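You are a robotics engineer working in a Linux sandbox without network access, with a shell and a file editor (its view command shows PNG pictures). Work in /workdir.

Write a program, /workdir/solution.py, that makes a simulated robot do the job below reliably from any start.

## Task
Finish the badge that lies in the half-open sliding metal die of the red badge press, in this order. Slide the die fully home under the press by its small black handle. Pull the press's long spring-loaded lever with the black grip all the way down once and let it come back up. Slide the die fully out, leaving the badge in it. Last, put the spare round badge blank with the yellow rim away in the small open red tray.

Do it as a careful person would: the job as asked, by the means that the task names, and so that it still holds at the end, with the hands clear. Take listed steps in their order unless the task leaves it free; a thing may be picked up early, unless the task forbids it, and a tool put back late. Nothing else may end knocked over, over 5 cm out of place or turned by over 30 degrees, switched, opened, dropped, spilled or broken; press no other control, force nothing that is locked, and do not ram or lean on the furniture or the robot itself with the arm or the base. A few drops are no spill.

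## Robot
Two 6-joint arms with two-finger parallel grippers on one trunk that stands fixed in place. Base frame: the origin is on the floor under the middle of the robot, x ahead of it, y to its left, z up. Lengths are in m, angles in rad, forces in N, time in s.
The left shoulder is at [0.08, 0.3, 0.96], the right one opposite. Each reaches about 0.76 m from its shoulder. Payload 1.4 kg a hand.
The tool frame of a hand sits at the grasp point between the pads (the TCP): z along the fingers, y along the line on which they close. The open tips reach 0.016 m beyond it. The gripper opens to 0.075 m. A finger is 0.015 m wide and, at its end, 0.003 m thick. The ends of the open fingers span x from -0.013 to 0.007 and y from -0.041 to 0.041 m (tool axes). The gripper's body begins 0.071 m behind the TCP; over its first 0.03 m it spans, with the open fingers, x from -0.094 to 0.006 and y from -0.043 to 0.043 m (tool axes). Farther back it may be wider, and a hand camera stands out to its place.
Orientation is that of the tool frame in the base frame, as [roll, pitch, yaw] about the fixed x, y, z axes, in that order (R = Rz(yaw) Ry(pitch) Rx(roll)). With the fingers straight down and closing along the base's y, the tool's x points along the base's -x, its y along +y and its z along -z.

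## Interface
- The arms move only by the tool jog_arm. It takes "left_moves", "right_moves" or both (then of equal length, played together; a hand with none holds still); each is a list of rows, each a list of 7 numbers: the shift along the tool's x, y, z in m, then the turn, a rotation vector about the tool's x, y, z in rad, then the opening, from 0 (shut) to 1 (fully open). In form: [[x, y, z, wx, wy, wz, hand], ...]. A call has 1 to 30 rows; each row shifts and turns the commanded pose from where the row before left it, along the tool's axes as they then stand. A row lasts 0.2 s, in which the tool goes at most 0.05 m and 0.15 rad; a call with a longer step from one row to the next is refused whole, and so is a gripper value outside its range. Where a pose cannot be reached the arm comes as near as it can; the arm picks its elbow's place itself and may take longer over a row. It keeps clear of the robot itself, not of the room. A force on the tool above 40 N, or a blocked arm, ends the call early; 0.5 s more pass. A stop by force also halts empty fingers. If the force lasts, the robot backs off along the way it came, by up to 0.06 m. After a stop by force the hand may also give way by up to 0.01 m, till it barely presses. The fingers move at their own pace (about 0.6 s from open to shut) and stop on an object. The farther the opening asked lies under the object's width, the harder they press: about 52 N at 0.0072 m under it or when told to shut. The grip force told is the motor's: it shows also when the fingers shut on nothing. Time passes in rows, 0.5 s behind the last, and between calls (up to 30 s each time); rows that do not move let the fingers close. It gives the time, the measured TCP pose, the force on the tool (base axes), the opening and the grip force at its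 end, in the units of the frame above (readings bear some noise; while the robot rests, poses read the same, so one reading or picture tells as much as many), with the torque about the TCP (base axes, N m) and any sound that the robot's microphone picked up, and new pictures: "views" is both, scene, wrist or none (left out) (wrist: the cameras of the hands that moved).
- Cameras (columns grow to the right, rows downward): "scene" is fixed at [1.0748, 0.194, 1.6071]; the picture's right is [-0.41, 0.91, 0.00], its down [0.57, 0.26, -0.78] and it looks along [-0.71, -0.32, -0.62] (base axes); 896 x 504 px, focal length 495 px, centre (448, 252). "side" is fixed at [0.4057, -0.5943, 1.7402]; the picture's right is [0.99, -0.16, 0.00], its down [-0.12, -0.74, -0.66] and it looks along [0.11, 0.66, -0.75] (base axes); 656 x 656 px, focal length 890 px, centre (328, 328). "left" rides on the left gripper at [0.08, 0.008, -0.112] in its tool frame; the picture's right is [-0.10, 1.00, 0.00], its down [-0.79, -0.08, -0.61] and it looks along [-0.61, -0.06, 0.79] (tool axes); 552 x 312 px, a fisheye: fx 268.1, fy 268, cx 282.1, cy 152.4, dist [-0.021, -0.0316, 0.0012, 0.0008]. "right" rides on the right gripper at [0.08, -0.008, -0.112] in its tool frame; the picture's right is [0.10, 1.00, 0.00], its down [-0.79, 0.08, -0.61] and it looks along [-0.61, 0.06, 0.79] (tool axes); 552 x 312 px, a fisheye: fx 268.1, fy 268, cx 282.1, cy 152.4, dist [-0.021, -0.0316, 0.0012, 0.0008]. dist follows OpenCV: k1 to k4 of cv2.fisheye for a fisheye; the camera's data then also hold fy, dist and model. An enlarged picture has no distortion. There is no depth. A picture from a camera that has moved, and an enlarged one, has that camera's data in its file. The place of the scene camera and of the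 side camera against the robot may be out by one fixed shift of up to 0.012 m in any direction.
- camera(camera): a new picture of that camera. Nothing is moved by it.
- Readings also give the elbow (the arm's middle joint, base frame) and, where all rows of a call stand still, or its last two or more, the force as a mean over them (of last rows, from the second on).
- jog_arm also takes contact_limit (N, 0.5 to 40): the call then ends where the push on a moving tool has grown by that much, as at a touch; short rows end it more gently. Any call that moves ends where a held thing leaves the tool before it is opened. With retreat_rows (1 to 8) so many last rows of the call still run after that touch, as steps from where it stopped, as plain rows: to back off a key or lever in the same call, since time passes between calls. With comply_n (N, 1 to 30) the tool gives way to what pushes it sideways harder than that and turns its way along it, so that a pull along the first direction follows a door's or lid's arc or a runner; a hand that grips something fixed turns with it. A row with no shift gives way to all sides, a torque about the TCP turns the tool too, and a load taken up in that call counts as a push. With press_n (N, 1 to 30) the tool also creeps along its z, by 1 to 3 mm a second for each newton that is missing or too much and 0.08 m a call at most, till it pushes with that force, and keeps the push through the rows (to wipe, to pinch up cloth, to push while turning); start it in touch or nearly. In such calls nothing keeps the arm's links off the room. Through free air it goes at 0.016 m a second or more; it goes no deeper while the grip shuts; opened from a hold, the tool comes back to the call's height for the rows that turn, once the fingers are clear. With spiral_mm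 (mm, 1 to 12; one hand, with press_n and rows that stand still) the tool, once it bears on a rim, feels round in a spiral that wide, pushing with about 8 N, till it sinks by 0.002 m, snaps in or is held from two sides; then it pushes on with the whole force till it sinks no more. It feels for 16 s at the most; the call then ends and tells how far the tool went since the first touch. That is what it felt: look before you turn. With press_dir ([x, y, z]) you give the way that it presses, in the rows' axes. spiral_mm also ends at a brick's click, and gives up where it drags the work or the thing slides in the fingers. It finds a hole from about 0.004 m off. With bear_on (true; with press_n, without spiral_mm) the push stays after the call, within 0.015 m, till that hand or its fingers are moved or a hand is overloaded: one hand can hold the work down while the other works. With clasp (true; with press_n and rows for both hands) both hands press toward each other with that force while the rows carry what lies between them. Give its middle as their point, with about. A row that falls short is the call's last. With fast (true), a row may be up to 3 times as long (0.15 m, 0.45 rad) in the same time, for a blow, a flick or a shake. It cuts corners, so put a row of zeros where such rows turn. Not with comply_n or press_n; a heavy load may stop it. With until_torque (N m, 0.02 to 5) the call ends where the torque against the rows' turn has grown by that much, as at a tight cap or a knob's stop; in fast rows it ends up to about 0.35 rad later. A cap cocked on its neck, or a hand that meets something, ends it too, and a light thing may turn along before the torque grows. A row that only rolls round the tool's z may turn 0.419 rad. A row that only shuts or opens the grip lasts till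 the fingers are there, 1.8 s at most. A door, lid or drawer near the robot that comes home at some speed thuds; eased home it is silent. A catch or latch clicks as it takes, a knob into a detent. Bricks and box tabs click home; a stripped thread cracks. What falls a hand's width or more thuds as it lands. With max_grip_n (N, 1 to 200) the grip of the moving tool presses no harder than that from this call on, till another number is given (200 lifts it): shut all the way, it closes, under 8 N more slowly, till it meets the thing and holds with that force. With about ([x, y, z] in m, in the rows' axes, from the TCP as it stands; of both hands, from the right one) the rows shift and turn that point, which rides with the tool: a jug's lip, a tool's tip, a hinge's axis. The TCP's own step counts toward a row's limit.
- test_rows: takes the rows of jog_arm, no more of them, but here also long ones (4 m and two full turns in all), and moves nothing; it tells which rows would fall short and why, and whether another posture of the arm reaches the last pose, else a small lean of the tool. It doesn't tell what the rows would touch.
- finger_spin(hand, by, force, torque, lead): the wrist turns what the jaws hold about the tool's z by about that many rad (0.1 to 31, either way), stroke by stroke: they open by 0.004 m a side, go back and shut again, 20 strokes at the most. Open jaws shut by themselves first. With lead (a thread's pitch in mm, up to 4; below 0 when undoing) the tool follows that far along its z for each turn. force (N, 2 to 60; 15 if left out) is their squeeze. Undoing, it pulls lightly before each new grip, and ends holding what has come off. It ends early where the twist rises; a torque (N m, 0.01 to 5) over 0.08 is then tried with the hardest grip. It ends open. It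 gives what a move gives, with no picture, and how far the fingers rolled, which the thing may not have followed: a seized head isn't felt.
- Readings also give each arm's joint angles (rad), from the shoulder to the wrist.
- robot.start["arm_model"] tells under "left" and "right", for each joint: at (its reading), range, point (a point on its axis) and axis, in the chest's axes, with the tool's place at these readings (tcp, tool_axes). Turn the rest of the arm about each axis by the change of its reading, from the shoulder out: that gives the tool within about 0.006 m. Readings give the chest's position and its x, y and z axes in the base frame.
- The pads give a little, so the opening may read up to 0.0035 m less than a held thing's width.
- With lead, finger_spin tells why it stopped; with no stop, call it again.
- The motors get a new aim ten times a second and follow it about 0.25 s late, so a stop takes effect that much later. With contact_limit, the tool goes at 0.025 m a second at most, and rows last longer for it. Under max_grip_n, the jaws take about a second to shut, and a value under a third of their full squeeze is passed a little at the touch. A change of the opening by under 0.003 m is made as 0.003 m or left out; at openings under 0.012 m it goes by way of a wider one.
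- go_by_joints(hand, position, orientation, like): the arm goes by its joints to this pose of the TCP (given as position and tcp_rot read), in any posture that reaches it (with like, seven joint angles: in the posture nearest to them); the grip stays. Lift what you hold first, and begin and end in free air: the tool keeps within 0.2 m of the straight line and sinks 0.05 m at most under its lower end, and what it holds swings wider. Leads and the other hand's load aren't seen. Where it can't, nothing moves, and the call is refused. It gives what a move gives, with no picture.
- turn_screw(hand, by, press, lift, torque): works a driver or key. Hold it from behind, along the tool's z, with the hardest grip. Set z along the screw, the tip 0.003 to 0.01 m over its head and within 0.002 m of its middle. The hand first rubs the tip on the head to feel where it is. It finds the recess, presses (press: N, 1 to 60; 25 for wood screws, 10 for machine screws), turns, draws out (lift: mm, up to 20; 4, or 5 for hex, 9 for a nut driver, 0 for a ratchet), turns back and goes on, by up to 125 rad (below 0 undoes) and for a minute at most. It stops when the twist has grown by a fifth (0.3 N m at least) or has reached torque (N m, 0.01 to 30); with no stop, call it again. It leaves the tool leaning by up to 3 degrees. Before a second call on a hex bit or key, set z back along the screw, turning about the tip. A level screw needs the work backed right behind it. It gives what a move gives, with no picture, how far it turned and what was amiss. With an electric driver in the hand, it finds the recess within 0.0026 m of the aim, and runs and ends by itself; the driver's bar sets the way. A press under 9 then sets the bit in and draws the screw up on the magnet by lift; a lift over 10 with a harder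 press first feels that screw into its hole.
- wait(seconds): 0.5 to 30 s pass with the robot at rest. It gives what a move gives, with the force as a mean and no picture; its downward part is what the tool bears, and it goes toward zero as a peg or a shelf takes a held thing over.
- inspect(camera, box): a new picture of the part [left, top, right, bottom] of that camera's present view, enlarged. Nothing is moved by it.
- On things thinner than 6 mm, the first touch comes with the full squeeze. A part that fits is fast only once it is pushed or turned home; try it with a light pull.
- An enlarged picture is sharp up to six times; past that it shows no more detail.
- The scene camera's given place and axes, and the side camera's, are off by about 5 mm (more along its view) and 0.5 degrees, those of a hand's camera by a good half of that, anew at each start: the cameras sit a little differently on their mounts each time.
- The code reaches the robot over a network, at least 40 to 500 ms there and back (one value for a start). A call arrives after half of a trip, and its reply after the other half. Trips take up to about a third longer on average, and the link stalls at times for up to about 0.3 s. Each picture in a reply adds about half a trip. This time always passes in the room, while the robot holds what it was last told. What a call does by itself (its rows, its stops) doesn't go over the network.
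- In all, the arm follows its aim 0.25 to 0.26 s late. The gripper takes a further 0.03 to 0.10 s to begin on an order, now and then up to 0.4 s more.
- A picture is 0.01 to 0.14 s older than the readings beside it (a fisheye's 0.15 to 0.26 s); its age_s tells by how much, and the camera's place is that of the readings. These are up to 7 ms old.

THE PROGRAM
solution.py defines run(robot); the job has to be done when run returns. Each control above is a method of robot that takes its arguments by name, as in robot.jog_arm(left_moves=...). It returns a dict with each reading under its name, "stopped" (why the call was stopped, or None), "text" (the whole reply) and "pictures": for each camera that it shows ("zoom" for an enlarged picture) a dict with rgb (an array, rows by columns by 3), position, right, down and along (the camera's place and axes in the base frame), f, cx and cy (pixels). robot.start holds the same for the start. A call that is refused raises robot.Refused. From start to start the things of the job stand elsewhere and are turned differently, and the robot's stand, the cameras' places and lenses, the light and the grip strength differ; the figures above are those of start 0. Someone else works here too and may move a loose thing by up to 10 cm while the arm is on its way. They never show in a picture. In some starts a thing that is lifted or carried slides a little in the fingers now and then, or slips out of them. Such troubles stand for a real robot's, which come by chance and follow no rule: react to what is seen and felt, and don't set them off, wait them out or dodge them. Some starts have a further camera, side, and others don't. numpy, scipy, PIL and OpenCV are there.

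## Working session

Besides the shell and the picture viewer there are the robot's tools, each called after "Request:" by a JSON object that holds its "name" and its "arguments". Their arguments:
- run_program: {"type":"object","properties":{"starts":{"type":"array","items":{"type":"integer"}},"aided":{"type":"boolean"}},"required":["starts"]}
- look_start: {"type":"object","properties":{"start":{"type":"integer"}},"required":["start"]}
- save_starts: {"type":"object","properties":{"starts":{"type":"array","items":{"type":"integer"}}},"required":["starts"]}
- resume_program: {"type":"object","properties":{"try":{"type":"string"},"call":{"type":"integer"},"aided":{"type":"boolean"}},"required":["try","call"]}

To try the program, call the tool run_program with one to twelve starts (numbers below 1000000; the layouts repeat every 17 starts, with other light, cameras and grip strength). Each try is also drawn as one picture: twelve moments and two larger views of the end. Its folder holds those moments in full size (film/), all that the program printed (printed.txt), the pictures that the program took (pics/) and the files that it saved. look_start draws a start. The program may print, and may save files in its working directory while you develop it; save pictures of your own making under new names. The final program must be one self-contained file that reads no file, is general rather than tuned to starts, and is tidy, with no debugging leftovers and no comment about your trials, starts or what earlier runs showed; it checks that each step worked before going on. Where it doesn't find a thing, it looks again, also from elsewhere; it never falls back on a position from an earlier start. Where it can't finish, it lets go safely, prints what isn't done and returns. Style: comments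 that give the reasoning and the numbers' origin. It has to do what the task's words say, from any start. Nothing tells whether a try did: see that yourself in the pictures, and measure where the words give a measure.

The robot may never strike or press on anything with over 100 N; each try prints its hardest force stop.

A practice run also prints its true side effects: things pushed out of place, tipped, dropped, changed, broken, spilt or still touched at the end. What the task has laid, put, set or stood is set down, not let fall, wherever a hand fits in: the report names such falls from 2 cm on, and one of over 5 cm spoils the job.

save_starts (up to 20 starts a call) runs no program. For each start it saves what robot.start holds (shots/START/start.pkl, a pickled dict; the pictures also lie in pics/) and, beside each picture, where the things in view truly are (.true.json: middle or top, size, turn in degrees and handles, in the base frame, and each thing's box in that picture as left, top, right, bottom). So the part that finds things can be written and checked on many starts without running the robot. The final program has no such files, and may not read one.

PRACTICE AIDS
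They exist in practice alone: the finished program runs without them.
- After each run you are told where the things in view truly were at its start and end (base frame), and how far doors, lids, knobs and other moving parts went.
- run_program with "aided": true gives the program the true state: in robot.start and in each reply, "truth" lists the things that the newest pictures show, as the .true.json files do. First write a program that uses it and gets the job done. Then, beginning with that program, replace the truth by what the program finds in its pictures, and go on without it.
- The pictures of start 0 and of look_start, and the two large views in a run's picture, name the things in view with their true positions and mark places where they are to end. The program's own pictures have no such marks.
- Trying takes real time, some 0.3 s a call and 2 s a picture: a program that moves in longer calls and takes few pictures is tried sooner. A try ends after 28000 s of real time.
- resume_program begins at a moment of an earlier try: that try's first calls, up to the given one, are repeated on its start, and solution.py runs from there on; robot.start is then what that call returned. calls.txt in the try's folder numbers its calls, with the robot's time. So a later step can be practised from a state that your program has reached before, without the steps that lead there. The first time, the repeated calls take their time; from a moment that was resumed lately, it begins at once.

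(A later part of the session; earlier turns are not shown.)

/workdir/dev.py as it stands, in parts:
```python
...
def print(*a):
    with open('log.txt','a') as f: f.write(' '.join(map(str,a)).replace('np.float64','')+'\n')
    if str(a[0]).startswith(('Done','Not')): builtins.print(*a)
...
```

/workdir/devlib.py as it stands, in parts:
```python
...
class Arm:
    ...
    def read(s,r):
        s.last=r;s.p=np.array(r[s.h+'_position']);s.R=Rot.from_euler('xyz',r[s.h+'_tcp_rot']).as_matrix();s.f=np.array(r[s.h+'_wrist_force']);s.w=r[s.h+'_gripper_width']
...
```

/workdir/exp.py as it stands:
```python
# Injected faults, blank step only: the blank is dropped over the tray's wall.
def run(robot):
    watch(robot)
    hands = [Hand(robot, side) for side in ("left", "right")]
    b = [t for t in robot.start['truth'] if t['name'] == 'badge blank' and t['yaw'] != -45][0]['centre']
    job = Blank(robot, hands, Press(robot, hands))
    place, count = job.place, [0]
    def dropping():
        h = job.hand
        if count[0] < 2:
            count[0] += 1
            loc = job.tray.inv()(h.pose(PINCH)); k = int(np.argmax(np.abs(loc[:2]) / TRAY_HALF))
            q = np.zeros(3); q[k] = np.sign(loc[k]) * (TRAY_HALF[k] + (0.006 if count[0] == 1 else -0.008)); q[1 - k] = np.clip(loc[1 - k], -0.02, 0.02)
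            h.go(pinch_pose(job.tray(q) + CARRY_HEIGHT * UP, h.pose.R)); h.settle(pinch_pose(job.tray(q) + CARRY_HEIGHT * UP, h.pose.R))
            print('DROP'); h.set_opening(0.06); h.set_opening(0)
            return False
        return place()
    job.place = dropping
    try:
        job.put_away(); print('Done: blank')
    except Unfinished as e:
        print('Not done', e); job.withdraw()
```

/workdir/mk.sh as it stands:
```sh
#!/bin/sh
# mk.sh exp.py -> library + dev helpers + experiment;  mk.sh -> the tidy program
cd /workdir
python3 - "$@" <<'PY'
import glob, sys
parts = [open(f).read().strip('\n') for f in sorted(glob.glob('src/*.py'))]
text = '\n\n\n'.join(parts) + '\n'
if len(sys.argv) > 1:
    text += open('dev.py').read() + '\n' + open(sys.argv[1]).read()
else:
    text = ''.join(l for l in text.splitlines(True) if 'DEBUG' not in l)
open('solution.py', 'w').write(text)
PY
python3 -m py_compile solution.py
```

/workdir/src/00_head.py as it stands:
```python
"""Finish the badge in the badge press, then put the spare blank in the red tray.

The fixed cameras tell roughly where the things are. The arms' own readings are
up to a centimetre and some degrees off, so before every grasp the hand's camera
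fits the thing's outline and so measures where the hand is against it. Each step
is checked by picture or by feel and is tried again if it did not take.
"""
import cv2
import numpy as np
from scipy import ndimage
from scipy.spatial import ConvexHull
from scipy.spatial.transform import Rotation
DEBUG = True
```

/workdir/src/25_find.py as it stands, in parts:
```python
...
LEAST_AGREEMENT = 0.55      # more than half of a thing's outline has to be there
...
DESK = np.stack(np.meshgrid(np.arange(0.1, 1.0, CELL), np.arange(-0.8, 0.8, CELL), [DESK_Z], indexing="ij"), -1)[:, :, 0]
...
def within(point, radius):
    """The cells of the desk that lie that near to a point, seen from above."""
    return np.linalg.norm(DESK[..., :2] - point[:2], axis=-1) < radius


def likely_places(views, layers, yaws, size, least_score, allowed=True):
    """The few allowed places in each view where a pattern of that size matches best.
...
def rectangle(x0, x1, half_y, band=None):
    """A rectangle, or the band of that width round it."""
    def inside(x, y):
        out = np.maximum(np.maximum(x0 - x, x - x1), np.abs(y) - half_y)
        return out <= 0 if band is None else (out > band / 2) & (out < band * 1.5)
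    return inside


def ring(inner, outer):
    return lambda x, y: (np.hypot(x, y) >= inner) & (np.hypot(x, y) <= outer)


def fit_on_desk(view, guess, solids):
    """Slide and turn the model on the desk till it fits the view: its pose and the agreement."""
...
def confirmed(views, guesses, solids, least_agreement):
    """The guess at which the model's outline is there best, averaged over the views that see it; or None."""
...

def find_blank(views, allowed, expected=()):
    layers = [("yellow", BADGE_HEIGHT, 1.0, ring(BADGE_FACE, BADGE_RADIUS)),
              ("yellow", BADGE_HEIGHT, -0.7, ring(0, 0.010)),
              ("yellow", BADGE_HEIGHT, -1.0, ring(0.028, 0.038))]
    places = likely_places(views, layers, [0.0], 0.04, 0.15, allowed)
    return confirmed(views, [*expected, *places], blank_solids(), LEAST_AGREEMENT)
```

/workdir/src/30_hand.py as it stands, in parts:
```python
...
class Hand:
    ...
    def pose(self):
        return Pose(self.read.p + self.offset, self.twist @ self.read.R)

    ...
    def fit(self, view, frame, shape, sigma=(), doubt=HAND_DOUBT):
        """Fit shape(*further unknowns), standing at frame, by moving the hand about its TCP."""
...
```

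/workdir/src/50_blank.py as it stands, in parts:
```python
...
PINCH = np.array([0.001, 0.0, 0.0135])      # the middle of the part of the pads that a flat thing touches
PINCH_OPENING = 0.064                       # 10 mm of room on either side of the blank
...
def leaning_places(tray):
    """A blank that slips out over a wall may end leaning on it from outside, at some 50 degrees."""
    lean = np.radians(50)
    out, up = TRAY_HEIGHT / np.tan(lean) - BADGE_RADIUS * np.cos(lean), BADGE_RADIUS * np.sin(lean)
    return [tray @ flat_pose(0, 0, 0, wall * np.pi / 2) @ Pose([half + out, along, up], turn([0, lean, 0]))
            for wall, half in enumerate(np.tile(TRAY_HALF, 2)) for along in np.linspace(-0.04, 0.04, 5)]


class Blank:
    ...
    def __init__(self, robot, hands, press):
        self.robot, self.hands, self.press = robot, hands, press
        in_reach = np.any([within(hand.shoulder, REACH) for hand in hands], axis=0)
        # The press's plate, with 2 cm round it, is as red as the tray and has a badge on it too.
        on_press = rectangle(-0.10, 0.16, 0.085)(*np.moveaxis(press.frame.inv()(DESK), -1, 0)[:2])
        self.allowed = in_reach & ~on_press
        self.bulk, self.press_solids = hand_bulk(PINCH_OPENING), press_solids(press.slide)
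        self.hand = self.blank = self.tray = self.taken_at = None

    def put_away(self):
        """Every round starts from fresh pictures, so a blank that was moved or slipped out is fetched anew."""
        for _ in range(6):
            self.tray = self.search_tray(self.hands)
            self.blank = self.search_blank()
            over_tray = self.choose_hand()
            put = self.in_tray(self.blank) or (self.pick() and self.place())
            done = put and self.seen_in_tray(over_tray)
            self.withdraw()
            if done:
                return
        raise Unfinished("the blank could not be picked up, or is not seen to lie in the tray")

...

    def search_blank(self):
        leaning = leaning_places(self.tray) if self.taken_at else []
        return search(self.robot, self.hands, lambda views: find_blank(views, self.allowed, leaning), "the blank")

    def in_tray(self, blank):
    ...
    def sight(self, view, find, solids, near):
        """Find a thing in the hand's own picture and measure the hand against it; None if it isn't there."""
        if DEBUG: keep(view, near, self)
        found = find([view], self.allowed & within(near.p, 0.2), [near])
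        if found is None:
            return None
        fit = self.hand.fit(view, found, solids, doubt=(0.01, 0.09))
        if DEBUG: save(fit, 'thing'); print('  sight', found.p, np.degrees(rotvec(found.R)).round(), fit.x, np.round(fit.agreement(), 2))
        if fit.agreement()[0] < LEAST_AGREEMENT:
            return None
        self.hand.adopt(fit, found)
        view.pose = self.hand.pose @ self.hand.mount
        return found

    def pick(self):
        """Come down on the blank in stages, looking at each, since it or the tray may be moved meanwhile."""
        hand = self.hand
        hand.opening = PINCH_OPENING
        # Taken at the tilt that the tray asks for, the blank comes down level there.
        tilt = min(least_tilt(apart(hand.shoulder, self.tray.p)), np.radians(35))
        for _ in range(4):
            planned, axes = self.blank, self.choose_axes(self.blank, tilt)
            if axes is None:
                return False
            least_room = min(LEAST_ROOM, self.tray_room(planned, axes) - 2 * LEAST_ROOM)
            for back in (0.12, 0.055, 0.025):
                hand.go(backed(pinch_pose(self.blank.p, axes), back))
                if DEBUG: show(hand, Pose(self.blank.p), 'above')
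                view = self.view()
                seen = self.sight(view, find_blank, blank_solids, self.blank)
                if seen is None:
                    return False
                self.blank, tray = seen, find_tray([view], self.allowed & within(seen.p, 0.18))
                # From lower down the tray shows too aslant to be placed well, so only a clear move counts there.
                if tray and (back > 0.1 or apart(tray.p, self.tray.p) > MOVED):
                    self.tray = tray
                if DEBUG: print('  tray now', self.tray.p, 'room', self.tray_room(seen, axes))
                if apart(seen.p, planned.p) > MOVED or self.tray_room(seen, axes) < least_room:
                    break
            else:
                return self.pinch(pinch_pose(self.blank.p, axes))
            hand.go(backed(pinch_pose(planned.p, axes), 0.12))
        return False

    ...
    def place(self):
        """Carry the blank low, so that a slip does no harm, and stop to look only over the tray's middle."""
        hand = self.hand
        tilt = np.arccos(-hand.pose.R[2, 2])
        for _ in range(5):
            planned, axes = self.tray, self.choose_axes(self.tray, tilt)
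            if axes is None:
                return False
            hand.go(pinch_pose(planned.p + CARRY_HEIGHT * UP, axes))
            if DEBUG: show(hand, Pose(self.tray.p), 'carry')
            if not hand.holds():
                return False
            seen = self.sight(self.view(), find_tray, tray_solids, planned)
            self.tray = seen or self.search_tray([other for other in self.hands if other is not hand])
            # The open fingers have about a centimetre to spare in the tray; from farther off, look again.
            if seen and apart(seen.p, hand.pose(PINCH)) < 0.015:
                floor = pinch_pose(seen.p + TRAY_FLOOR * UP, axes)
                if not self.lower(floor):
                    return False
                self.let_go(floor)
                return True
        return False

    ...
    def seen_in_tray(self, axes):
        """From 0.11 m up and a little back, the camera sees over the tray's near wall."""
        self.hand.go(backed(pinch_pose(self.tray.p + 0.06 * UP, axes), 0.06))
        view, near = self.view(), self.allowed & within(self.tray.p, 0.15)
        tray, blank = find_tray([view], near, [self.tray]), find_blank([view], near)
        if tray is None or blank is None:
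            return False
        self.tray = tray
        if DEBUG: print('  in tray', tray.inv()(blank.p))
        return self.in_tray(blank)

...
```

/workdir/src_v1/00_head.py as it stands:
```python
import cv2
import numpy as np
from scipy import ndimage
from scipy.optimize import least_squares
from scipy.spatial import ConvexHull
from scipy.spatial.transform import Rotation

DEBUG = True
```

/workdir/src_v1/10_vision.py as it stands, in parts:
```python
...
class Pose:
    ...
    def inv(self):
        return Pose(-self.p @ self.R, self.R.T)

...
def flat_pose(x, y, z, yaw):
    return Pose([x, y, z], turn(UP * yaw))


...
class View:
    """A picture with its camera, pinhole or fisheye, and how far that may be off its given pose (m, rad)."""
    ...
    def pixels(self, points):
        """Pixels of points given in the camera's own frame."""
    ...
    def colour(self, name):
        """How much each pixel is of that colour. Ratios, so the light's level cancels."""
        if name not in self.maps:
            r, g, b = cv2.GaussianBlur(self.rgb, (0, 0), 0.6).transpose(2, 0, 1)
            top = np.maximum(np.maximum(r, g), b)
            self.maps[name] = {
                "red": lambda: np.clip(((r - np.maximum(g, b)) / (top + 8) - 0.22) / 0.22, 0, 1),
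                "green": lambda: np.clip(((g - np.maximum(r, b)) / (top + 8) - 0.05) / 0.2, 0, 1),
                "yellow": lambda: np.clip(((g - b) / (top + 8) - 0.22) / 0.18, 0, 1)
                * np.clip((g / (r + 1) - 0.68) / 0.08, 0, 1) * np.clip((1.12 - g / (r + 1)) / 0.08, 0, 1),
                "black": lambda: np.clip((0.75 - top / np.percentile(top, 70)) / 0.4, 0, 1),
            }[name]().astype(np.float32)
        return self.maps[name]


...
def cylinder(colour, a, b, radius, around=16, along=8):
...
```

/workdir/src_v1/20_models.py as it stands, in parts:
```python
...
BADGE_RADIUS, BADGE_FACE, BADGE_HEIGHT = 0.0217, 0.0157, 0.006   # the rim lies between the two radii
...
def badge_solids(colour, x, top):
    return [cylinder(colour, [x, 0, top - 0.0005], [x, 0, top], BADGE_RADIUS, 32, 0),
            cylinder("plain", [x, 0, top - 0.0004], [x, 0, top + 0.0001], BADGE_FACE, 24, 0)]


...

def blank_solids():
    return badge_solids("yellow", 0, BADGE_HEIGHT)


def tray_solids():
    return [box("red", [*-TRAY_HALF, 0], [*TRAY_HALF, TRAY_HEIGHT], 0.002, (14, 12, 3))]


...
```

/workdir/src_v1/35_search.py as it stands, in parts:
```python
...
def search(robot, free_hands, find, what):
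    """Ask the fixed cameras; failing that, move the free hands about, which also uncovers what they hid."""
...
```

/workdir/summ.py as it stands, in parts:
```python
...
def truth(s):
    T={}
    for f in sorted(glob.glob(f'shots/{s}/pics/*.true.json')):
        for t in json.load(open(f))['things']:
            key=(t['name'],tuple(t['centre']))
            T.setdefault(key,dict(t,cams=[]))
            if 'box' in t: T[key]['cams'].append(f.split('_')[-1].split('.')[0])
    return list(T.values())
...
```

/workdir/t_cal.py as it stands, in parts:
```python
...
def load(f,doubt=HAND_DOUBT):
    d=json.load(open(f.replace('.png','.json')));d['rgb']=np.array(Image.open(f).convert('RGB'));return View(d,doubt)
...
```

Request:
{"name": "run_program", "arguments": {"starts": [73,67,65], "aided": true}}

```text
start 73: the program ran to its end; ended at 123 s after 98 calls; force stops 0; side effects: badge press lever was not taken as far as it goes; picture: runs/019_start73/film.png
truly, at the start (base frame, m): badge die middle [0.657, -0.176, 0.773], slid to 0.05 (shut 0.0, open 0.085); badge press lever middle [0.66, -0.179, 1.045], turned to -0.0 degrees (shut 0.0, open 60.0); badge blank middle [0.479, -0.052, 0.753], turned -124.0 degrees; badge tin middle [0.568, 0.128, 0.765], turned 73.0 degrees; badge blank middle [0.645, 0.274, 0.753], turned -45.0 degrees; badge blank middle [0.661, -0.18, 0.784], turned -45.0 degrees; press ram middle [0.697, -0.216, 0.828], slid to 0.0 (shut -0.001, open 0.022); half deck middle [0.709, 0.083, 0.756], turned -139.0 degrees; half deck middle [0.815, 0.19, 0.756], turned -131.0 degrees
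truly, at the end (base frame, m): badge die middle [0.657, -0.176, 0.773], slid to 0.05 (shut 0.0, open 0.085); badge press lever middle [0.66, -0.179, 1.045], turned to -0.0 degrees (shut 0.0, open 60.0); badge blank middle [0.519, 0.065, 0.768], turned -126.0 degrees; badge tin middle [0.568, 0.128, 0.765], turned 73.0 degrees; badge blank middle [0.645, 0.274, 0.753], turned -45.0 degrees; badge blank middle [0.661, -0.18, 0.784], turned -45.0 degrees; press ram middle [0.697, -0.216, 0.828], slid to 0.0 (shut -0.001, open 0.022); half deck middle [0.709, 0.083, 0.756], turned -139.0 degrees; half deck middle [0.815, 0.19, 0.756], turned -131.0 degrees
truly, parts that move: badge die slides from 0 (shut) to 85 (open) mm: 50 at the start, 50 to 50 on the way, 50 at the end; badge press lever turns from 0 (shut) to 60 (open) degrees: -0 at the start, -0 to -0 on the way, -0 at the end; press ram slides from -1 (shut) to 22 (open) mm: 0 at the start, 0 to 0 on the way, 0 at the end; night drawer slides from 0 (shut) to 270 (open) mm: 0 at the start, 0 to 0 on the way, 0 at the end; card shuffler run button slides from 0 (shut) to 3 (open) mm: -0 at the start, -0 to -0 on the way, -0 at the end; shuffler drawer slides from 0 (shut) to 105 (open) mm: 0 at the start, 0 to 0 on the way, 0 at the end; card shuffler battery cover turns from 0 (shut) to 110 (open) degrees: -0 at the start, -0 to -0 on the way, -0 at the end
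Not done the blank could not be picked up, or is not seen to lie in the tray

start 67: the program ran to its end; ended at 72 s after 62 calls; force stops 0; side effects: badge press lever was not taken as far as it goes; picture: runs/019_start67/film.png
truly, at the start (base frame, m): badge die middle [0.622, -0.141, 0.773], slid to 0.05 (shut 0.0, open 0.085); badge press lever middle [0.624, -0.144, 1.045], turned to -0.0 degrees (shut 0.0, open 60.0); badge blank middle [0.391, 0.132, 0.753], turned -65.0 degrees; badge tin middle [0.443, -0.008, 0.765], turned 75.0 degrees; badge blank middle [0.547, 0.307, 0.753], turned -45.0 degrees; badge blank middle [0.626, -0.145, 0.784], turned -45.0 degrees; press ram middle [0.661, -0.18, 0.828], slid to 0.0 (shut -0.001, open 0.022); half deck middle [0.611, 0.116, 0.756], turned -139.0 degrees; half deck middle [0.717, 0.222, 0.756], turned -131.0 degrees; night drawer middle [0.553, 0.182, 0.489], slid to 0.0 (shut 0.0, open 0.27)
truly, at the end (base frame, m): badge die middle [0.622, -0.141, 0.773], slid to 0.05 (shut 0.0, open 0.085); badge press lever middle [0.624, -0.144, 1.045], turned to -0.0 degrees (shut 0.0, open 60.0); badge blank middle [0.454, 0.091, 0.753], turned 32.0 degrees; badge tin middle [0.443, -0.008, 0.765], turned 75.0 degrees; badge blank middle [0.547, 0.307, 0.753], turned -45.0 degrees; badge blank middle [0.626, -0.145, 0.784], turned -45.0 degrees; press ram middle [0.661, -0.18, 0.828], slid to 0.0 (shut -0.001, open 0.022); half deck middle [0.611, 0.116, 0.756], turned -139.0 degrees; half deck middle [0.717, 0.222, 0.756], turned -131.0 degrees; night drawer middle [0.553, 0.182, 0.489], slid to 0.0 (shut 0.0, open 0.27)
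truly, parts that move: badge die slides from 0 (shut) to 85 (open) mm: 50 at the start, 50 to 50 on the way, 50 at the end; badge press lever turns from 0 (shut) to 60 (open) degrees: -0 at the start, -0 to -0 on the way, -0 at the end; press ram slides from -1 (shut) to 22 (open) mm: 0 at the start, 0 to 0 on the way, 0 at the end; night drawer slides from 0 (shut) to 270 (open) mm: 0 at the start, 0 to 0 on the way, 0 at the end; card shuffler run button slides from 0 (shut) to 3 (open) mm: -0 at the start, -0 to -0 on the way, -0 at the end; shuffler drawer slides from 0 (shut) to 105 (open) mm: 0 at the start, 0 to 0 on the way, 0 at the end; bedroom door turns from 0 (shut) to 100 (open) degrees: 0 at the start, 0 to 0 on the way, 0 at the end
Not done no camera shows the blank

start 65: the program ran to its end; ended at 76 s after 58 calls; force stops 0; side effects: badge press lever was not taken as far as it goes; badge blank was let fall 4 cm into its place; picture: runs/019_start65/film.png
truly, at the start (base frame, m): badge die middle [0.622, -0.141, 0.773], slid to 0.05 (shut 0.0, open 0.085); badge press lever middle [0.624, -0.144, 1.045], turned to -0.0 degrees (shut 0.0, open 60.0); badge blank middle [0.323, 0.032, 0.753], turned -56.0 degrees; badge tin middle [0.485, -0.03, 0.765], turned -91.0 degrees; badge blank middle [0.601, 0.318, 0.753], turned -45.0 degrees; badge blank middle [0.626, -0.145, 0.784], turned -45.0 degrees; press ram middle [0.661, -0.18, 0.828], slid to 0.0 (shut -0.001, open 0.022); half deck middle [0.665, 0.127, 0.756], turned -139.0 degrees; half deck middle [0.771, 0.233, 0.756], turned -131.0 degrees; night drawer middle [0.553, 0.182, 0.489], slid to 0.0 (shut 0.0, open 0.27)
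truly, at the end (base frame, m): badge die middle [0.622, -0.141, 0.773], slid to 0.05 (shut 0.0, open 0.085); badge press lever middle [0.624, -0.144, 1.045], turned to -0.0 degrees (shut 0.0, open 60.0); badge blank middle [0.395, -0.001, 0.753], turned -128.0 degrees; badge tin middle [0.485, -0.03, 0.765], turned -91.0 degrees; badge blank middle [0.601, 0.318, 0.753], turned -45.0 degrees; badge blank middle [0.626, -0.145, 0.784], turned -45.0 degrees; press ram middle [0.661, -0.18, 0.828], slid to 0.0 (shut -0.001, open 0.022); half deck middle [0.665, 0.127, 0.756], turned -139.0 degrees; half deck middle [0.771, 0.233, 0.756], turned -131.0 degrees; night drawer middle [0.553, 0.182, 0.489], slid to 0.0 (shut 0.0, open 0.27)
truly, parts that move: badge die slides from 0 (shut) to 85 (open) mm: 50 at the start, 50 to 50 on the way, 50 at the end; badge press lever turns from 0 (shut) to 60 (open) degrees: -0 at the start, -0 to -0 on the way, -0 at the end; press ram slides from -1 (shut) to 22 (open) mm: 0 at the start, 0 to 0 on the way, 0 at the end; night drawer slides from 0 (shut) to 270 (open) mm: 0 at the start, 0 to 0 on the way, 0 at the end; card shuffler run button slides from 0 (shut) to 3 (open) mm: -0 at the start, -0 to -0 on the way, -0 at the end; shuffler drawer slides from 0 (shut) to 105 (open) mm: 0 at the start, 0 to 0 on the way, 0 at the end; bedroom door turns from 0 (shut) to 100 (open) degrees: 0 at the start, 0 to 0 on the way, 0 at the end
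Not done no camera shows the blank
```

```bash
cd /workdir && sed -n '/DROP/,$p' runs/019_start73/log.txt | grep -E 'DROP|##|found|sight|closed|!!|axes|above' | cut -c1-150 | head -14; python3 - <<'EOF'
import glob,cv2,numpy as np,json
ims=[]
for s,p in ((73,[0.519,0.065,0.768]),(67,[0.454,0.091,0.753]),(65,[0.395,-0.001,0.753])):
    for cam in ('side','left'):
        f=sorted(glob.glob(f'/workdir/runs/019_start{s}/pics/*{cam}.png'))[-1]; im=cv2.imread(f)
        if cam=='side':
            j=json.load(open(f[:-3]+'json')); d=np.array(p)-j['position']; z=d@j['along']; c=(j['cx']+j['f']*(d@j['right'])/z, j['cy']+j['f']*(d@j['down'])/z)
            im=cv2.resize(cv2.getRectSubPix(im,(104,104),c),(312,312),interpolation=cv2.INTER_CUBIC)
        ims.append(im)
cv2.imwrite('/tmp/m.png',np.vstack([np.hstack(ims[i:i+2]) for i in (0,2,4)]))
EOF
```

```text
DROP
  ## truth badge blank [0.519 0.065 0.768] -126.0
found the tray [0.5529 0.1284 0.75  ] 72.81470966201947
found the blank [0.5156 0.0649 0.7661] -99.42684738423823
  axes left cost 0.02 room inf tilt 20.0 heading -20.0
  axes left cost 2.94 room 0.001 tilt 20.0 heading -103.0
  axes left cost 2.93 room 0.001 tilt 20.0 heading -103.0
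above      t 42.7 tcp [ 27.7  41.9 138.2] lag [17.4 -1.6  7.8] [-1.3 -4.   0.6] F [-0.2 -0.3 -0.8] w 0.0638 
found the tray [0.5524 0.129  0.75  ] 72.88509007351267
found the blank [0.506  0.067  0.7647] -99.40386594946652
  axes left cost 0.02 room inf tilt 20.0 heading -20.0
  axes left cost 2.85 room 0.002 tilt 20.0 heading -104.0
  axes left cost 2.82 room 0.002 tilt 20.0 heading -104.0
above      t 74.3 tcp [ 11.   46.5 135.3] lag [0.4 3.  5. ] [ 0.  -0.4  0.6] F [3.1 0.1 0.9] w 0.0638 
```

View /tmp/m.png

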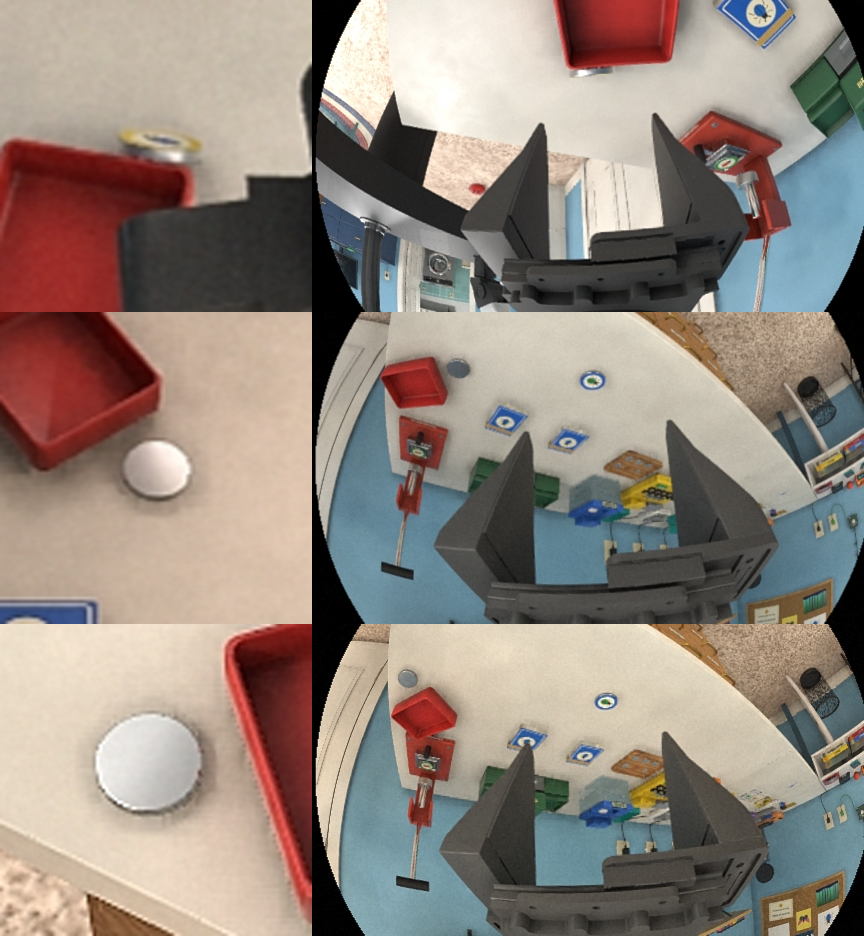

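```bash
cd /workdir && python3 - <<'EOF'
def sub(path, old, new):
    s = open(path).read()
    assert s.count(old) == 1, (path, old, s.count(old))
    open(path, 'w').write(s.replace(old, new))
p='/workdir/src/10_vision.py'
sub(p,'''                "black": lambda: np.clip((0.75 - top / np.percentile(top, 70)) / 0.4, 0, 1),
''','''                "black": lambda: np.clip((0.75 - top / np.percentile(top, 70)) / 0.4, 0, 1),
                # Bare metal has no colour of its own and shows only by its edges; grain stays under 0.02.
                "edge": lambda: np.clip((ndimage.gaussian_gradient_magnitude(np.log(r + 8), 0.8) - 0.02) / 0.03, 0, 1),
''')
p='/workdir/src/20_models.py'
sub(p,'''def blank_solids():
    return badge_solids("yellow", 0, BADGE_HEIGHT)
''','''def blank_solids(face_up):
    if face_up:
        return badge_solids("yellow", 0, BADGE_HEIGHT)
    return [cylinder("edge", [0, 0, 0], [0, 0, BADGE_HEIGHT], BADGE_RADIUS, 48, 0)]
''')
p='/workdir/src/25_find.py'
s=open(p).read(); s=s[:s.index('def find_blank')]
s+='''def find_blank(views, allowed, expected=(), face_up=True):
    """Face up the blank is a yellow ring; face down a round edge with nothing printed inside."""
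    colour, rim = ("yellow", ring(BADGE_FACE, BADGE_RADIUS)) if face_up else ("edge", ring(0.019, 0.025))
    layers = [(colour, BADGE_HEIGHT, 1.0, rim),
              (colour, BADGE_HEIGHT, -0.7, ring(0, 0.010)),
              (colour, BADGE_HEIGHT, -1.0 if face_up else -0.5, ring(0.028, 0.038))]
    places = likely_places(views, layers, [0.0], 0.04, 0.15, allowed)
    return confirmed(views, [*expected, *places], blank_solids(face_up), LEAST_AGREEMENT)
'''
open(p,'w').write(s)
EOF
cat > t_flip.py <<'EOF'
import glob,json
exec(''.join(open(f).read() for f in sorted(glob.glob('src/[012]*.py'))))
np.set_printoptions(precision=3,suppress=True,linewidth=160)
def load(f):
    j=json.load(open(f[:-3]+'json')); j['rgb']=cv2.imread(f)[...,::-1]; return View(j,(0.012,0.06) if 'left' in f else (0.006,0.009))
ims=[]
for s,p in ((67,[0.454,0.091,0.753]),(65,[0.395,-0.001,0.753])):
    for cam in ('scene','side','left'):
        fs=sorted(glob.glob(f'runs/019_start{s}/pics/*{cam}.png'))
        for f in (fs[-1],fs[-4],fs[0]):
            v=load(f); DEBUG=False
            r=find_blank([v],within(np.array(p),0.3),face_up=False)
            sh=r and fit_on_desk(v,r,blank_solids(False))[1]
            print(f[5:],r and (r.p-p)[:2],sh and round(sh,2))
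        v=load(fs[-1]); ims.append(cv2.resize((v.colour('edge')*255).astype('u1'),(552,312)))
cv2.imwrite('/tmp/m.png',np.vstack([np.hstack(ims[:3]),np.hstack(ims[3:])]))
EOF
python3 t_flip.py
```

```text
019_start67/pics/064_scene.png [0.009 0.008] 0.7
019_start67/pics/043_scene.png [0.009 0.008] 0.7
019_start67/pics/000_scene.png None None
019_start67/pics/065_side.png [-0.254  0.018] 0.55
019_start67/pics/044_side.png None None
019_start67/pics/000_side.png None None
019_start67/pics/066_left.png [-0.012  0.008] 0.62
019_start67/pics/045_left.png [0.    0.009] 0.66
019_start67/pics/000_left.png None None
019_start65/pics/059_scene.png [0.006 0.008] 0.73
019_start65/pics/038_scene.png [0.006 0.008] 0.66
019_start65/pics/000_scene.png None None
019_start65/pics/060_side.png None None
019_start65/pics/039_side.png None None
019_start65/pics/000_side.png None None
019_start65/pics/061_left.png [-0.002  0.006] 0.92
019_start65/pics/040_left.png [ 0.008 -0.004] 1.0
019_start65/pics/000_left.png None None
```

```bash
cd /workdir && cat > t_flip2.py <<'EOF'
exec(open('t_flip.py').read().split('ims=[]')[0])
exec(open('dev.py').read().split('N=[0]')[0])
ims=[]
for s,p in ((67,[0.454,0.091,0.753]),(65,[0.395,-0.001,0.753])):
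    for cam in ('scene','side'):
        v=load(sorted(glob.glob(f'runs/019_start{s}/pics/*{cam}.png'))[-1]); DEBUG=True; print(s,cam)
        r=find_blank([v],within(np.array(p),0.2),[flat_pose(p[0],p[1],.75,0)],face_up=False)
        c=v.pixels(v.pose.inv()(np.array(p)))
        ims.append(cv2.resize(cv2.getRectSubPix((v.colour('edge')*255).astype('u1'),(80,80),tuple(c)),(240,240)))
cv2.imwrite('/tmp/m.png',np.hstack(ims))
EOF
python3 t_flip2.py
```

```text
67 scene
   cand [0.454 0.091] 0.0 [0.69]
   cand [0.464 0.1  ] 0.0 [0.7]
   cand [0.616 0.116] 0.0 [0.56]
   cand [0.592 0.132] 0.0 [0.65]
67 side
   cand [0.454 0.091] 0.0 [0.77]
   cand [0.584 0.128] 0.0 [0.41]
   cand [0.456 0.096] 0.0 [0.77]
   cand [ 0.368 -0.012] 0.0 [0.2]
65 scene
   cand [ 0.395 -0.001] 0.0 [0.73]
   cand [0.4   0.008] 0.0 [0.73]
   cand [0.252 0.068] 0.0 [0.44]
   cand [ 0.324 -0.004] 0.0 [0.35]
65 side
   cand [ 0.395 -0.001] 0.0 [0.47]
   cand [0.396 0.004] 0.0 [0.49]
   cand [ 0.356 -0.164] 0.0 [0.19]
   cand [ 0.316 -0.156] 0.0 [0.09]
```

View /tmp/m.png

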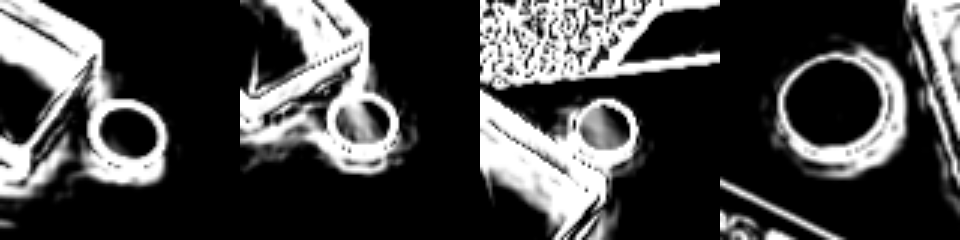

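```bash
cd /workdir && python3 - <<'EOF'
def sub(path, old, new):
    s = open(path).read()
    assert s.count(old) == 1, (path, old, s.count(old))
    open(path, 'w').write(s.replace(old, new))
p='/workdir/src/10_vision.py'
sub(p,'''                # Bare metal has no colour of its own and shows only by its edges; grain stays under 0.02.
                "edge": lambda: np.clip((ndimage.gaussian_gradient_magnitude(np.log(r + 8), 0.8) - 0.02) / 0.03, 0, 1),
''','''                # Bare metal has no colour of its own; it changes by under 3 % a pixel, an edge by over 6 %.
                "smooth": lambda: np.clip(2 - ndimage.gaussian_gradient_magnitude(np.log(r + 8), 0.8) / 0.03, 0, 1),
''')
p='/workdir/src/20_models.py'
sub(p,'''[cylinder("edge", [0, 0, 0], [0, 0, BADGE_HEIGHT], BADGE_RADIUS, 48, 0)]''','''[cylinder("smooth", [0, 0, BADGE_HEIGHT - 0.0005], [0, 0, BADGE_HEIGHT], BADGE_RADIUS, 48, 0)]''')
p='/workdir/src/25_find.py'
s=open(p).read(); s=s[:s.index('def find_blank')]
s+='''def find_blank(views, allowed, expected=(), face_up=True):
    """Face up the blank is a yellow ring; face down it is a smooth disc with an edge all round."""
    colour, weights = ("yellow", (-0.7, 1.0, -1.0)) if face_up else ("smooth", (0.7, -1.0, 0.3))
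    rim = ring(BADGE_FACE, BADGE_RADIUS) if face_up else ring(BADGE_RADIUS - 0.003, BADGE_RADIUS + 0.003)
    layers = [(colour, BADGE_HEIGHT, weight, part)
              for weight, part in zip(weights, (ring(0, 0.010), rim, ring(0.028, 0.038)))]
    places = likely_places(views, layers, [0.0], 0.04, 0.15, allowed)
    return confirmed(views, [*expected, *places], blank_solids(face_up), LEAST_AGREEMENT)
'''
open(p,'w').write(s)
EOF
python3 t_flip.py; python3 t_flip2.py | tr '\n' ' '
```

```text
019_start67/pics/064_scene.png [0.005 0.007] 1.0
019_start67/pics/043_scene.png [0.005 0.007] 1.0
019_start67/pics/000_scene.png [0.145 0.04 ] 0.7
67 scene    cand [0.454 0.091] 0.0 [1.0]    cand [0.464 0.1  ] 0.0 [1.0]    cand [0.592 0.132] 0.0 [0.67]    cand [0.312 0.012] 0.0 [0.41] Traceback (most recent call last):
  File "/workdir/t_flip.py", line 15, in <module>
    v=load(fs[-1]); ims.append(cv2.resize((v.colour('edge')*255).astype('u1'),(552,312)))
                                           ~~~~~~~~^^^^^^^^
  File "<string>", line 107, in colour
KeyError: 'edge'
Traceback (most recent call last):
  File "/workdir/t_flip2.py", line 9, in <module>
    ims.append(cv2.resize(cv2.getRectSubPix((v.colour('edge')*255).astype('u1'),(80,80),tuple(c)),(240,240)))
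                                             ~~~~~~~~^^^^^^^^
  File "<string>", line 107, in colour
KeyError: 'edge'
```

```bash
cd /workdir && python3 - <<'EOF'
def sub(path, old, new):
    s = open(path).read()
    assert s.count(old) == 1, (path, old, s.count(old))
    open(path, 'w').write(s.replace(old, new))
p='/workdir/src/25_find.py'
sub(p,'''    return confirmed(views, [*expected, *places], blank_solids(face_up), LEAST_AGREEMENT)
''','''    # Smooth patches are common, so without the colour nearly the whole outline has to be there.
    return confirmed(views, [*expected, *places], blank_solids(face_up), LEAST_AGREEMENT if face_up else 0.85)
''')
EOF
sed -i "s/colour('edge')/colour('smooth')/" t_flip.py; python3 t_flip.py | tr '\n' ';'; cat > t_flip3.py <<'EOF'
exec(open('t_flip.py').read().split('ims=[]')[0])
import pickle,summ
DEBUG=False
for s in range(51):
    st=pickle.load(open(f'shots/{s}/start.pkl','rb'));T=summ.truth(s)
    tin=[t for t in T if t['name']=='badge tin'][0]['centre']; bl=[t for t in T if t['name']=='badge blank' and t['yaw']!=-45][0]['centre']
    ram=[t for t in T if t['name']=='press ram'][0]['centre'];F=flat_pose(*ram[:2],.75,np.radians(135))
    A=~rectangle(-0.10,0.16,0.085)(*np.moveaxis(F.inv()(DESK),-1,0)[:2])&(within(np.array(tin),0.16)|within(np.array(bl),0.12))&~within(np.array(bl),0.03)
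    r=find_blank([View(st['pictures'][c]) for c in('scene','side')],A,face_up=False)
    if r: print(s,r.p,[(t['name'],round(np.linalg.norm(r.p[:2]-t['centre'][:2]),3)) for t in T if np.linalg.norm(r.p[:2]-t['centre'][:2])<0.07])
EOF
echo; python3 t_flip3.py
```

```text
019_start67/pics/064_scene.png [0.005 0.007] 1.0;019_start67/pics/043_scene.png [0.005 0.007] 1.0;019_start67/pics/000_scene.png None None;019_start67/pics/065_side.png [-0.001  0.002] 1.0;019_start67/pics/044_side.png [-0.001  0.002] 1.0;019_start67/pics/000_side.png None None;019_start67/pics/066_left.png [ 0.007 -0.012] 1.0;019_start67/pics/045_left.png [ 0.007 -0.004] 1.0;019_start67/pics/000_left.png None None;019_start65/pics/059_scene.png [0.003 0.007] 0.98;019_start65/pics/038_scene.png [0.004 0.007] 0.98;019_start65/pics/000_scene.png None None;019_start65/pics/060_side.png [-0.     0.008] 1.0;019_start65/pics/039_side.png [0.    0.009] 1.0;019_start65/pics/000_side.png None None;019_start65/pics/061_left.png [-0.004  0.009] 0.96;019_start65/pics/040_left.png [ 0.009 -0.014] 0.91;019_start65/pics/000_left.png None None;
```

```bash
cd /workdir && python3 - <<'EOF'
def sub(path, old, new):
    s = open(path).read()
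    assert s.count(old) == 1, (path, old, s.count(old))
    open(path, 'w').write(s.replace(old, new))
p='/workdir/src/50_blank.py'
sub(p,'''        self.hand = self.blank = self.tray = self.taken_at = None
''','''        self.hand = self.blank = self.tray = self.taken_at = None
        self.face_up = True
''')
sub(p,'''            self.blank = self.search_blank()
''','''            self.blank = search(self.robot, self.hands, self.find_anew, "the blank")
''')
sub(p,'''    def search_blank(self):
        leaning = leaning_places(self.tray) if self.taken_at else []
        return search(self.robot, self.hands, lambda views: find_blank(views, self.allowed, leaning), "the blank")
''','''    def find_anew(self, views):
        """A blank that has slipped out may also lean on the tray, or lie face down near the way it was carried."""
        found = find_blank(views, self.allowed, leaning_places(self.tray) if self.taken_at else [])
        self.face_up = found is not None
        if found is None and self.taken_at:
            near = within(self.taken_at.p, 0.15) | within(self.tray.p, 0.2)
            found = find_blank(views, self.allowed & near, face_up=False)
        return found
''')
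sub(p,'''        fit = self.hand.fit(view, found, solids, doubt=(0.01, 0.09))''','''        fit = self.hand.fit(view, found, lambda: solids, doubt=(0.01, 0.09))''')
sub(p,'''self.sight(view, find_blank, blank_solids, self.blank)''','''self.sight(view, find, solids, self.blank)''')
sub(p,'''        hand.opening = PINCH_OPENING
        # Taken''','''        hand.opening = PINCH_OPENING
        find, solids = partial(find_blank, face_up=self.face_up), blank_solids(self.face_up)
        # Taken''')
sub(p,'''find_tray, tray_solids, planned)''','''find_tray, tray_solids(), planned)''')
sub(p,'''find_blank([view], near)
''','''find_blank([view], near, face_up=self.face_up)
''')
sub('/workdir/src/00_head.py','import cv2\n','from functools import partial\n\nimport cv2\n')
sub('/workdir/exp.py',"loc = job.tray.inv()(h.pose(PINCH));","loc = job.tray.inv()(h.shoulder if b[1] < 0 else h.pose(PINCH));")
EOF
./mk.sh exp.py
```

```text
(no output)
```

Request:
{"name": "run_program", "arguments": {"starts": [73,67,65], "aided": true}}

```text
start 73: the program ran to its end; ended at 176 s after 139 calls; force stops 0; side effects: badge press lever was not taken as far as it goes; badge blank was let fall 3 cm into its place; picture: runs/020_start73/film.png
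truly, at the start (base frame, m): badge die middle [0.657, -0.176, 0.773], slid to 0.05 (shut 0.0, open 0.085); badge press lever middle [0.66, -0.179, 1.045], turned to -0.0 degrees (shut 0.0, open 60.0); badge blank middle [0.479, -0.052, 0.753], turned -124.0 degrees; badge tin middle [0.568, 0.128, 0.765], turned 73.0 degrees; badge blank middle [0.645, 0.274, 0.753], turned -45.0 degrees; badge blank middle [0.661, -0.18, 0.784], turned -45.0 degrees; press ram middle [0.697, -0.216, 0.828], slid to 0.0 (shut -0.001, open 0.022); half deck middle [0.709, 0.083, 0.756], turned -139.0 degrees; half deck middle [0.815, 0.19, 0.756], turned -131.0 degrees
truly, at the end (base frame, m): badge die middle [0.657, -0.176, 0.773], slid to 0.05 (shut 0.0, open 0.085); badge press lever middle [0.66, -0.179, 1.045], turned to -0.0 degrees (shut 0.0, open 60.0); badge blank middle [0.522, 0.172, 0.771], turned -113.0 degrees; badge tin middle [0.568, 0.128, 0.765], turned 73.0 degrees; badge blank middle [0.645, 0.274, 0.753], turned -45.0 degrees; badge blank middle [0.661, -0.18, 0.784], turned -45.0 degrees; press ram middle [0.697, -0.216, 0.828], slid to 0.0 (shut -0.001, open 0.022); half deck middle [0.709, 0.083, 0.756], turned -139.0 degrees; half deck middle [0.815, 0.19, 0.756], turned -131.0 degrees
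truly, parts that move: badge die slides from 0 (shut) to 85 (open) mm: 50 at the start, 50 to 50 on the way, 50 at the end; badge press lever turns from 0 (shut) to 60 (open) degrees: -0 at the start, -0 to -0 on the way, -0 at the end; press ram slides from -1 (shut) to 22 (open) mm: 0 at the start, 0 to 0 on the way, 0 at the end; night drawer slides from 0 (shut) to 270 (open) mm: 0 at the start, 0 to 0 on the way, 0 at the end; card shuffler run button slides from 0 (shut) to 3 (open) mm: -0 at the start, -0 to -0 on the way, -0 at the end; shuffler drawer slides from 0 (shut) to 105 (open) mm: 0 at the start, 0 to 0 on the way, 0 at the end
Not done the blank could not be picked up, or is not seen to lie in the tray

start 67: the program ran to its end; ended at 108 s after 89 calls; force stops 0; side effects: badge press lever was not taken as far as it goes; badge blank was let fall 3 cm into its place; picture: runs/020_start67/film.png
truly, at the start (base frame, m): badge die middle [0.622, -0.141, 0.773], slid to 0.05 (shut 0.0, open 0.085); badge press lever middle [0.624, -0.144, 1.045], turned to -0.0 degrees (shut 0.0, open 60.0); badge blank middle [0.391, 0.132, 0.753], turned -65.0 degrees; badge tin middle [0.443, -0.008, 0.765], turned 75.0 degrees; badge blank middle [0.547, 0.307, 0.753], turned -45.0 degrees; badge blank middle [0.626, -0.145, 0.784], turned -45.0 degrees; press ram middle [0.661, -0.18, 0.828], slid to 0.0 (shut -0.001, open 0.022); half deck middle [0.611, 0.116, 0.756], turned -139.0 degrees; half deck middle [0.717, 0.222, 0.756], turned -131.0 degrees; night drawer middle [0.553, 0.182, 0.489], slid to 0.0 (shut 0.0, open 0.27)
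truly, at the end (base frame, m): badge die middle [0.622, -0.141, 0.773], slid to 0.05 (shut 0.0, open 0.085); badge press lever middle [0.624, -0.144, 1.045], turned to -0.0 degrees (shut 0.0, open 60.0); badge blank middle [0.454, 0.087, 0.753], turned 36.0 degrees; badge tin middle [0.443, -0.008, 0.765], turned 75.0 degrees; badge blank middle [0.547, 0.307, 0.753], turned -45.0 degrees; badge blank middle [0.626, -0.145, 0.784], turned -45.0 degrees; press ram middle [0.661, -0.18, 0.828], slid to 0.0 (shut -0.001, open 0.022); half deck middle [0.611, 0.116, 0.756], turned -139.0 degrees; half deck middle [0.717, 0.222, 0.756], turned -131.0 degrees; night drawer middle [0.553, 0.182, 0.489], slid to 0.0 (shut 0.0, open 0.27)
truly, parts that move: badge die slides from 0 (shut) to 85 (open) mm: 50 at the start, 50 to 50 on the way, 50 at the end; badge press lever turns from 0 (shut) to 60 (open) degrees: -0 at the start, -0 to -0 on the way, -0 at the end; press ram slides from -1 (shut) to 22 (open) mm: 0 at the start, 0 to 0 on the way, 0 at the end; night drawer slides from 0 (shut) to 270 (open) mm: 0 at the start, 0 to 0 on the way, 0 at the end; card shuffler run button slides from 0 (shut) to 3 (open) mm: -0 at the start, -0 to -0 on the way, -0 at the end; shuffler drawer slides from 0 (shut) to 105 (open) mm: 0 at the start, 0 to 0 on the way, 0 at the end; card shuffler battery cover turns from 0 (shut) to 110 (open) degrees: -0 at the start, -0 to -0 on the way, -0 at the end
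Not done the blank could not be picked up, or is not seen to lie in the tray

start 65: the program ran to its end; ended at 100 s after 73 calls; force stops 0; side effects: badge press lever was not taken as far as it goes; badge blank was let fall 5 cm into its place; picture: runs/020_start65/film.png
truly, at the start (base frame, m): badge die middle [0.622, -0.141, 0.773], slid to 0.05 (shut 0.0, open 0.085); badge press lever middle [0.624, -0.144, 1.045], turned to -0.0 degrees (shut 0.0, open 60.0); badge blank middle [0.323, 0.032, 0.753], turned -56.0 degrees; badge tin middle [0.485, -0.03, 0.765], turned -91.0 degrees; badge blank middle [0.601, 0.318, 0.753], turned -45.0 degrees; badge blank middle [0.626, -0.145, 0.784], turned -45.0 degrees; press ram middle [0.661, -0.18, 0.828], slid to 0.0 (shut -0.001, open 0.022); half deck middle [0.665, 0.127, 0.756], turned -139.0 degrees; half deck middle [0.771, 0.233, 0.756], turned -131.0 degrees; night drawer middle [0.553, 0.182, 0.489], slid to 0.0 (shut 0.0, open 0.27)
truly, at the end (base frame, m): badge die middle [0.622, -0.141, 0.773], slid to 0.05 (shut 0.0, open 0.085); badge press lever middle [0.624, -0.144, 1.045], turned to -0.0 degrees (shut 0.0, open 60.0); badge blank middle [0.467, -0.005, 0.757], turned -57.0 degrees; badge tin middle [0.487, -0.03, 0.765], turned -91.0 degrees; badge blank middle [0.601, 0.318, 0.753], turned -45.0 degrees; badge blank middle [0.626, -0.145, 0.784], turned -45.0 degrees; press ram middle [0.661, -0.18, 0.828], slid to 0.0 (shut -0.001, open 0.022); half deck middle [0.665, 0.127, 0.756], turned -139.0 degrees; half deck middle [0.771, 0.233, 0.756], turned -131.0 degrees; night drawer middle [0.553, 0.182, 0.489], slid to 0.0 (shut 0.0, open 0.27)
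truly, parts that move: badge die slides from 0 (shut) to 85 (open) mm: 50 at the start, 50 to 50 on the way, 50 at the end; badge press lever turns from 0 (shut) to 60 (open) degrees: -0 at the start, -0 to -0 on the way, -0 at the end; press ram slides from -1 (shut) to 22 (open) mm: 0 at the start, 0 to 0 on the way, 0 at the end; night drawer slides from 0 (shut) to 270 (open) mm: 0 at the start, 0 to 0 on the way, 0 at the end; card shuffler run button slides from 0 (shut) to 3 (open) mm: -0 at the start, -0 to -0 on the way, -0 at the end; shuffler drawer slides from 0 (shut) to 105 (open) mm: 0 at the start, 0 to 0 on the way, 0 at the end; card shuffler battery cover turns from 0 (shut) to 110 (open) degrees: -0 at the start, -0 to -0 on the way, -0 at the end
Done: blank
```

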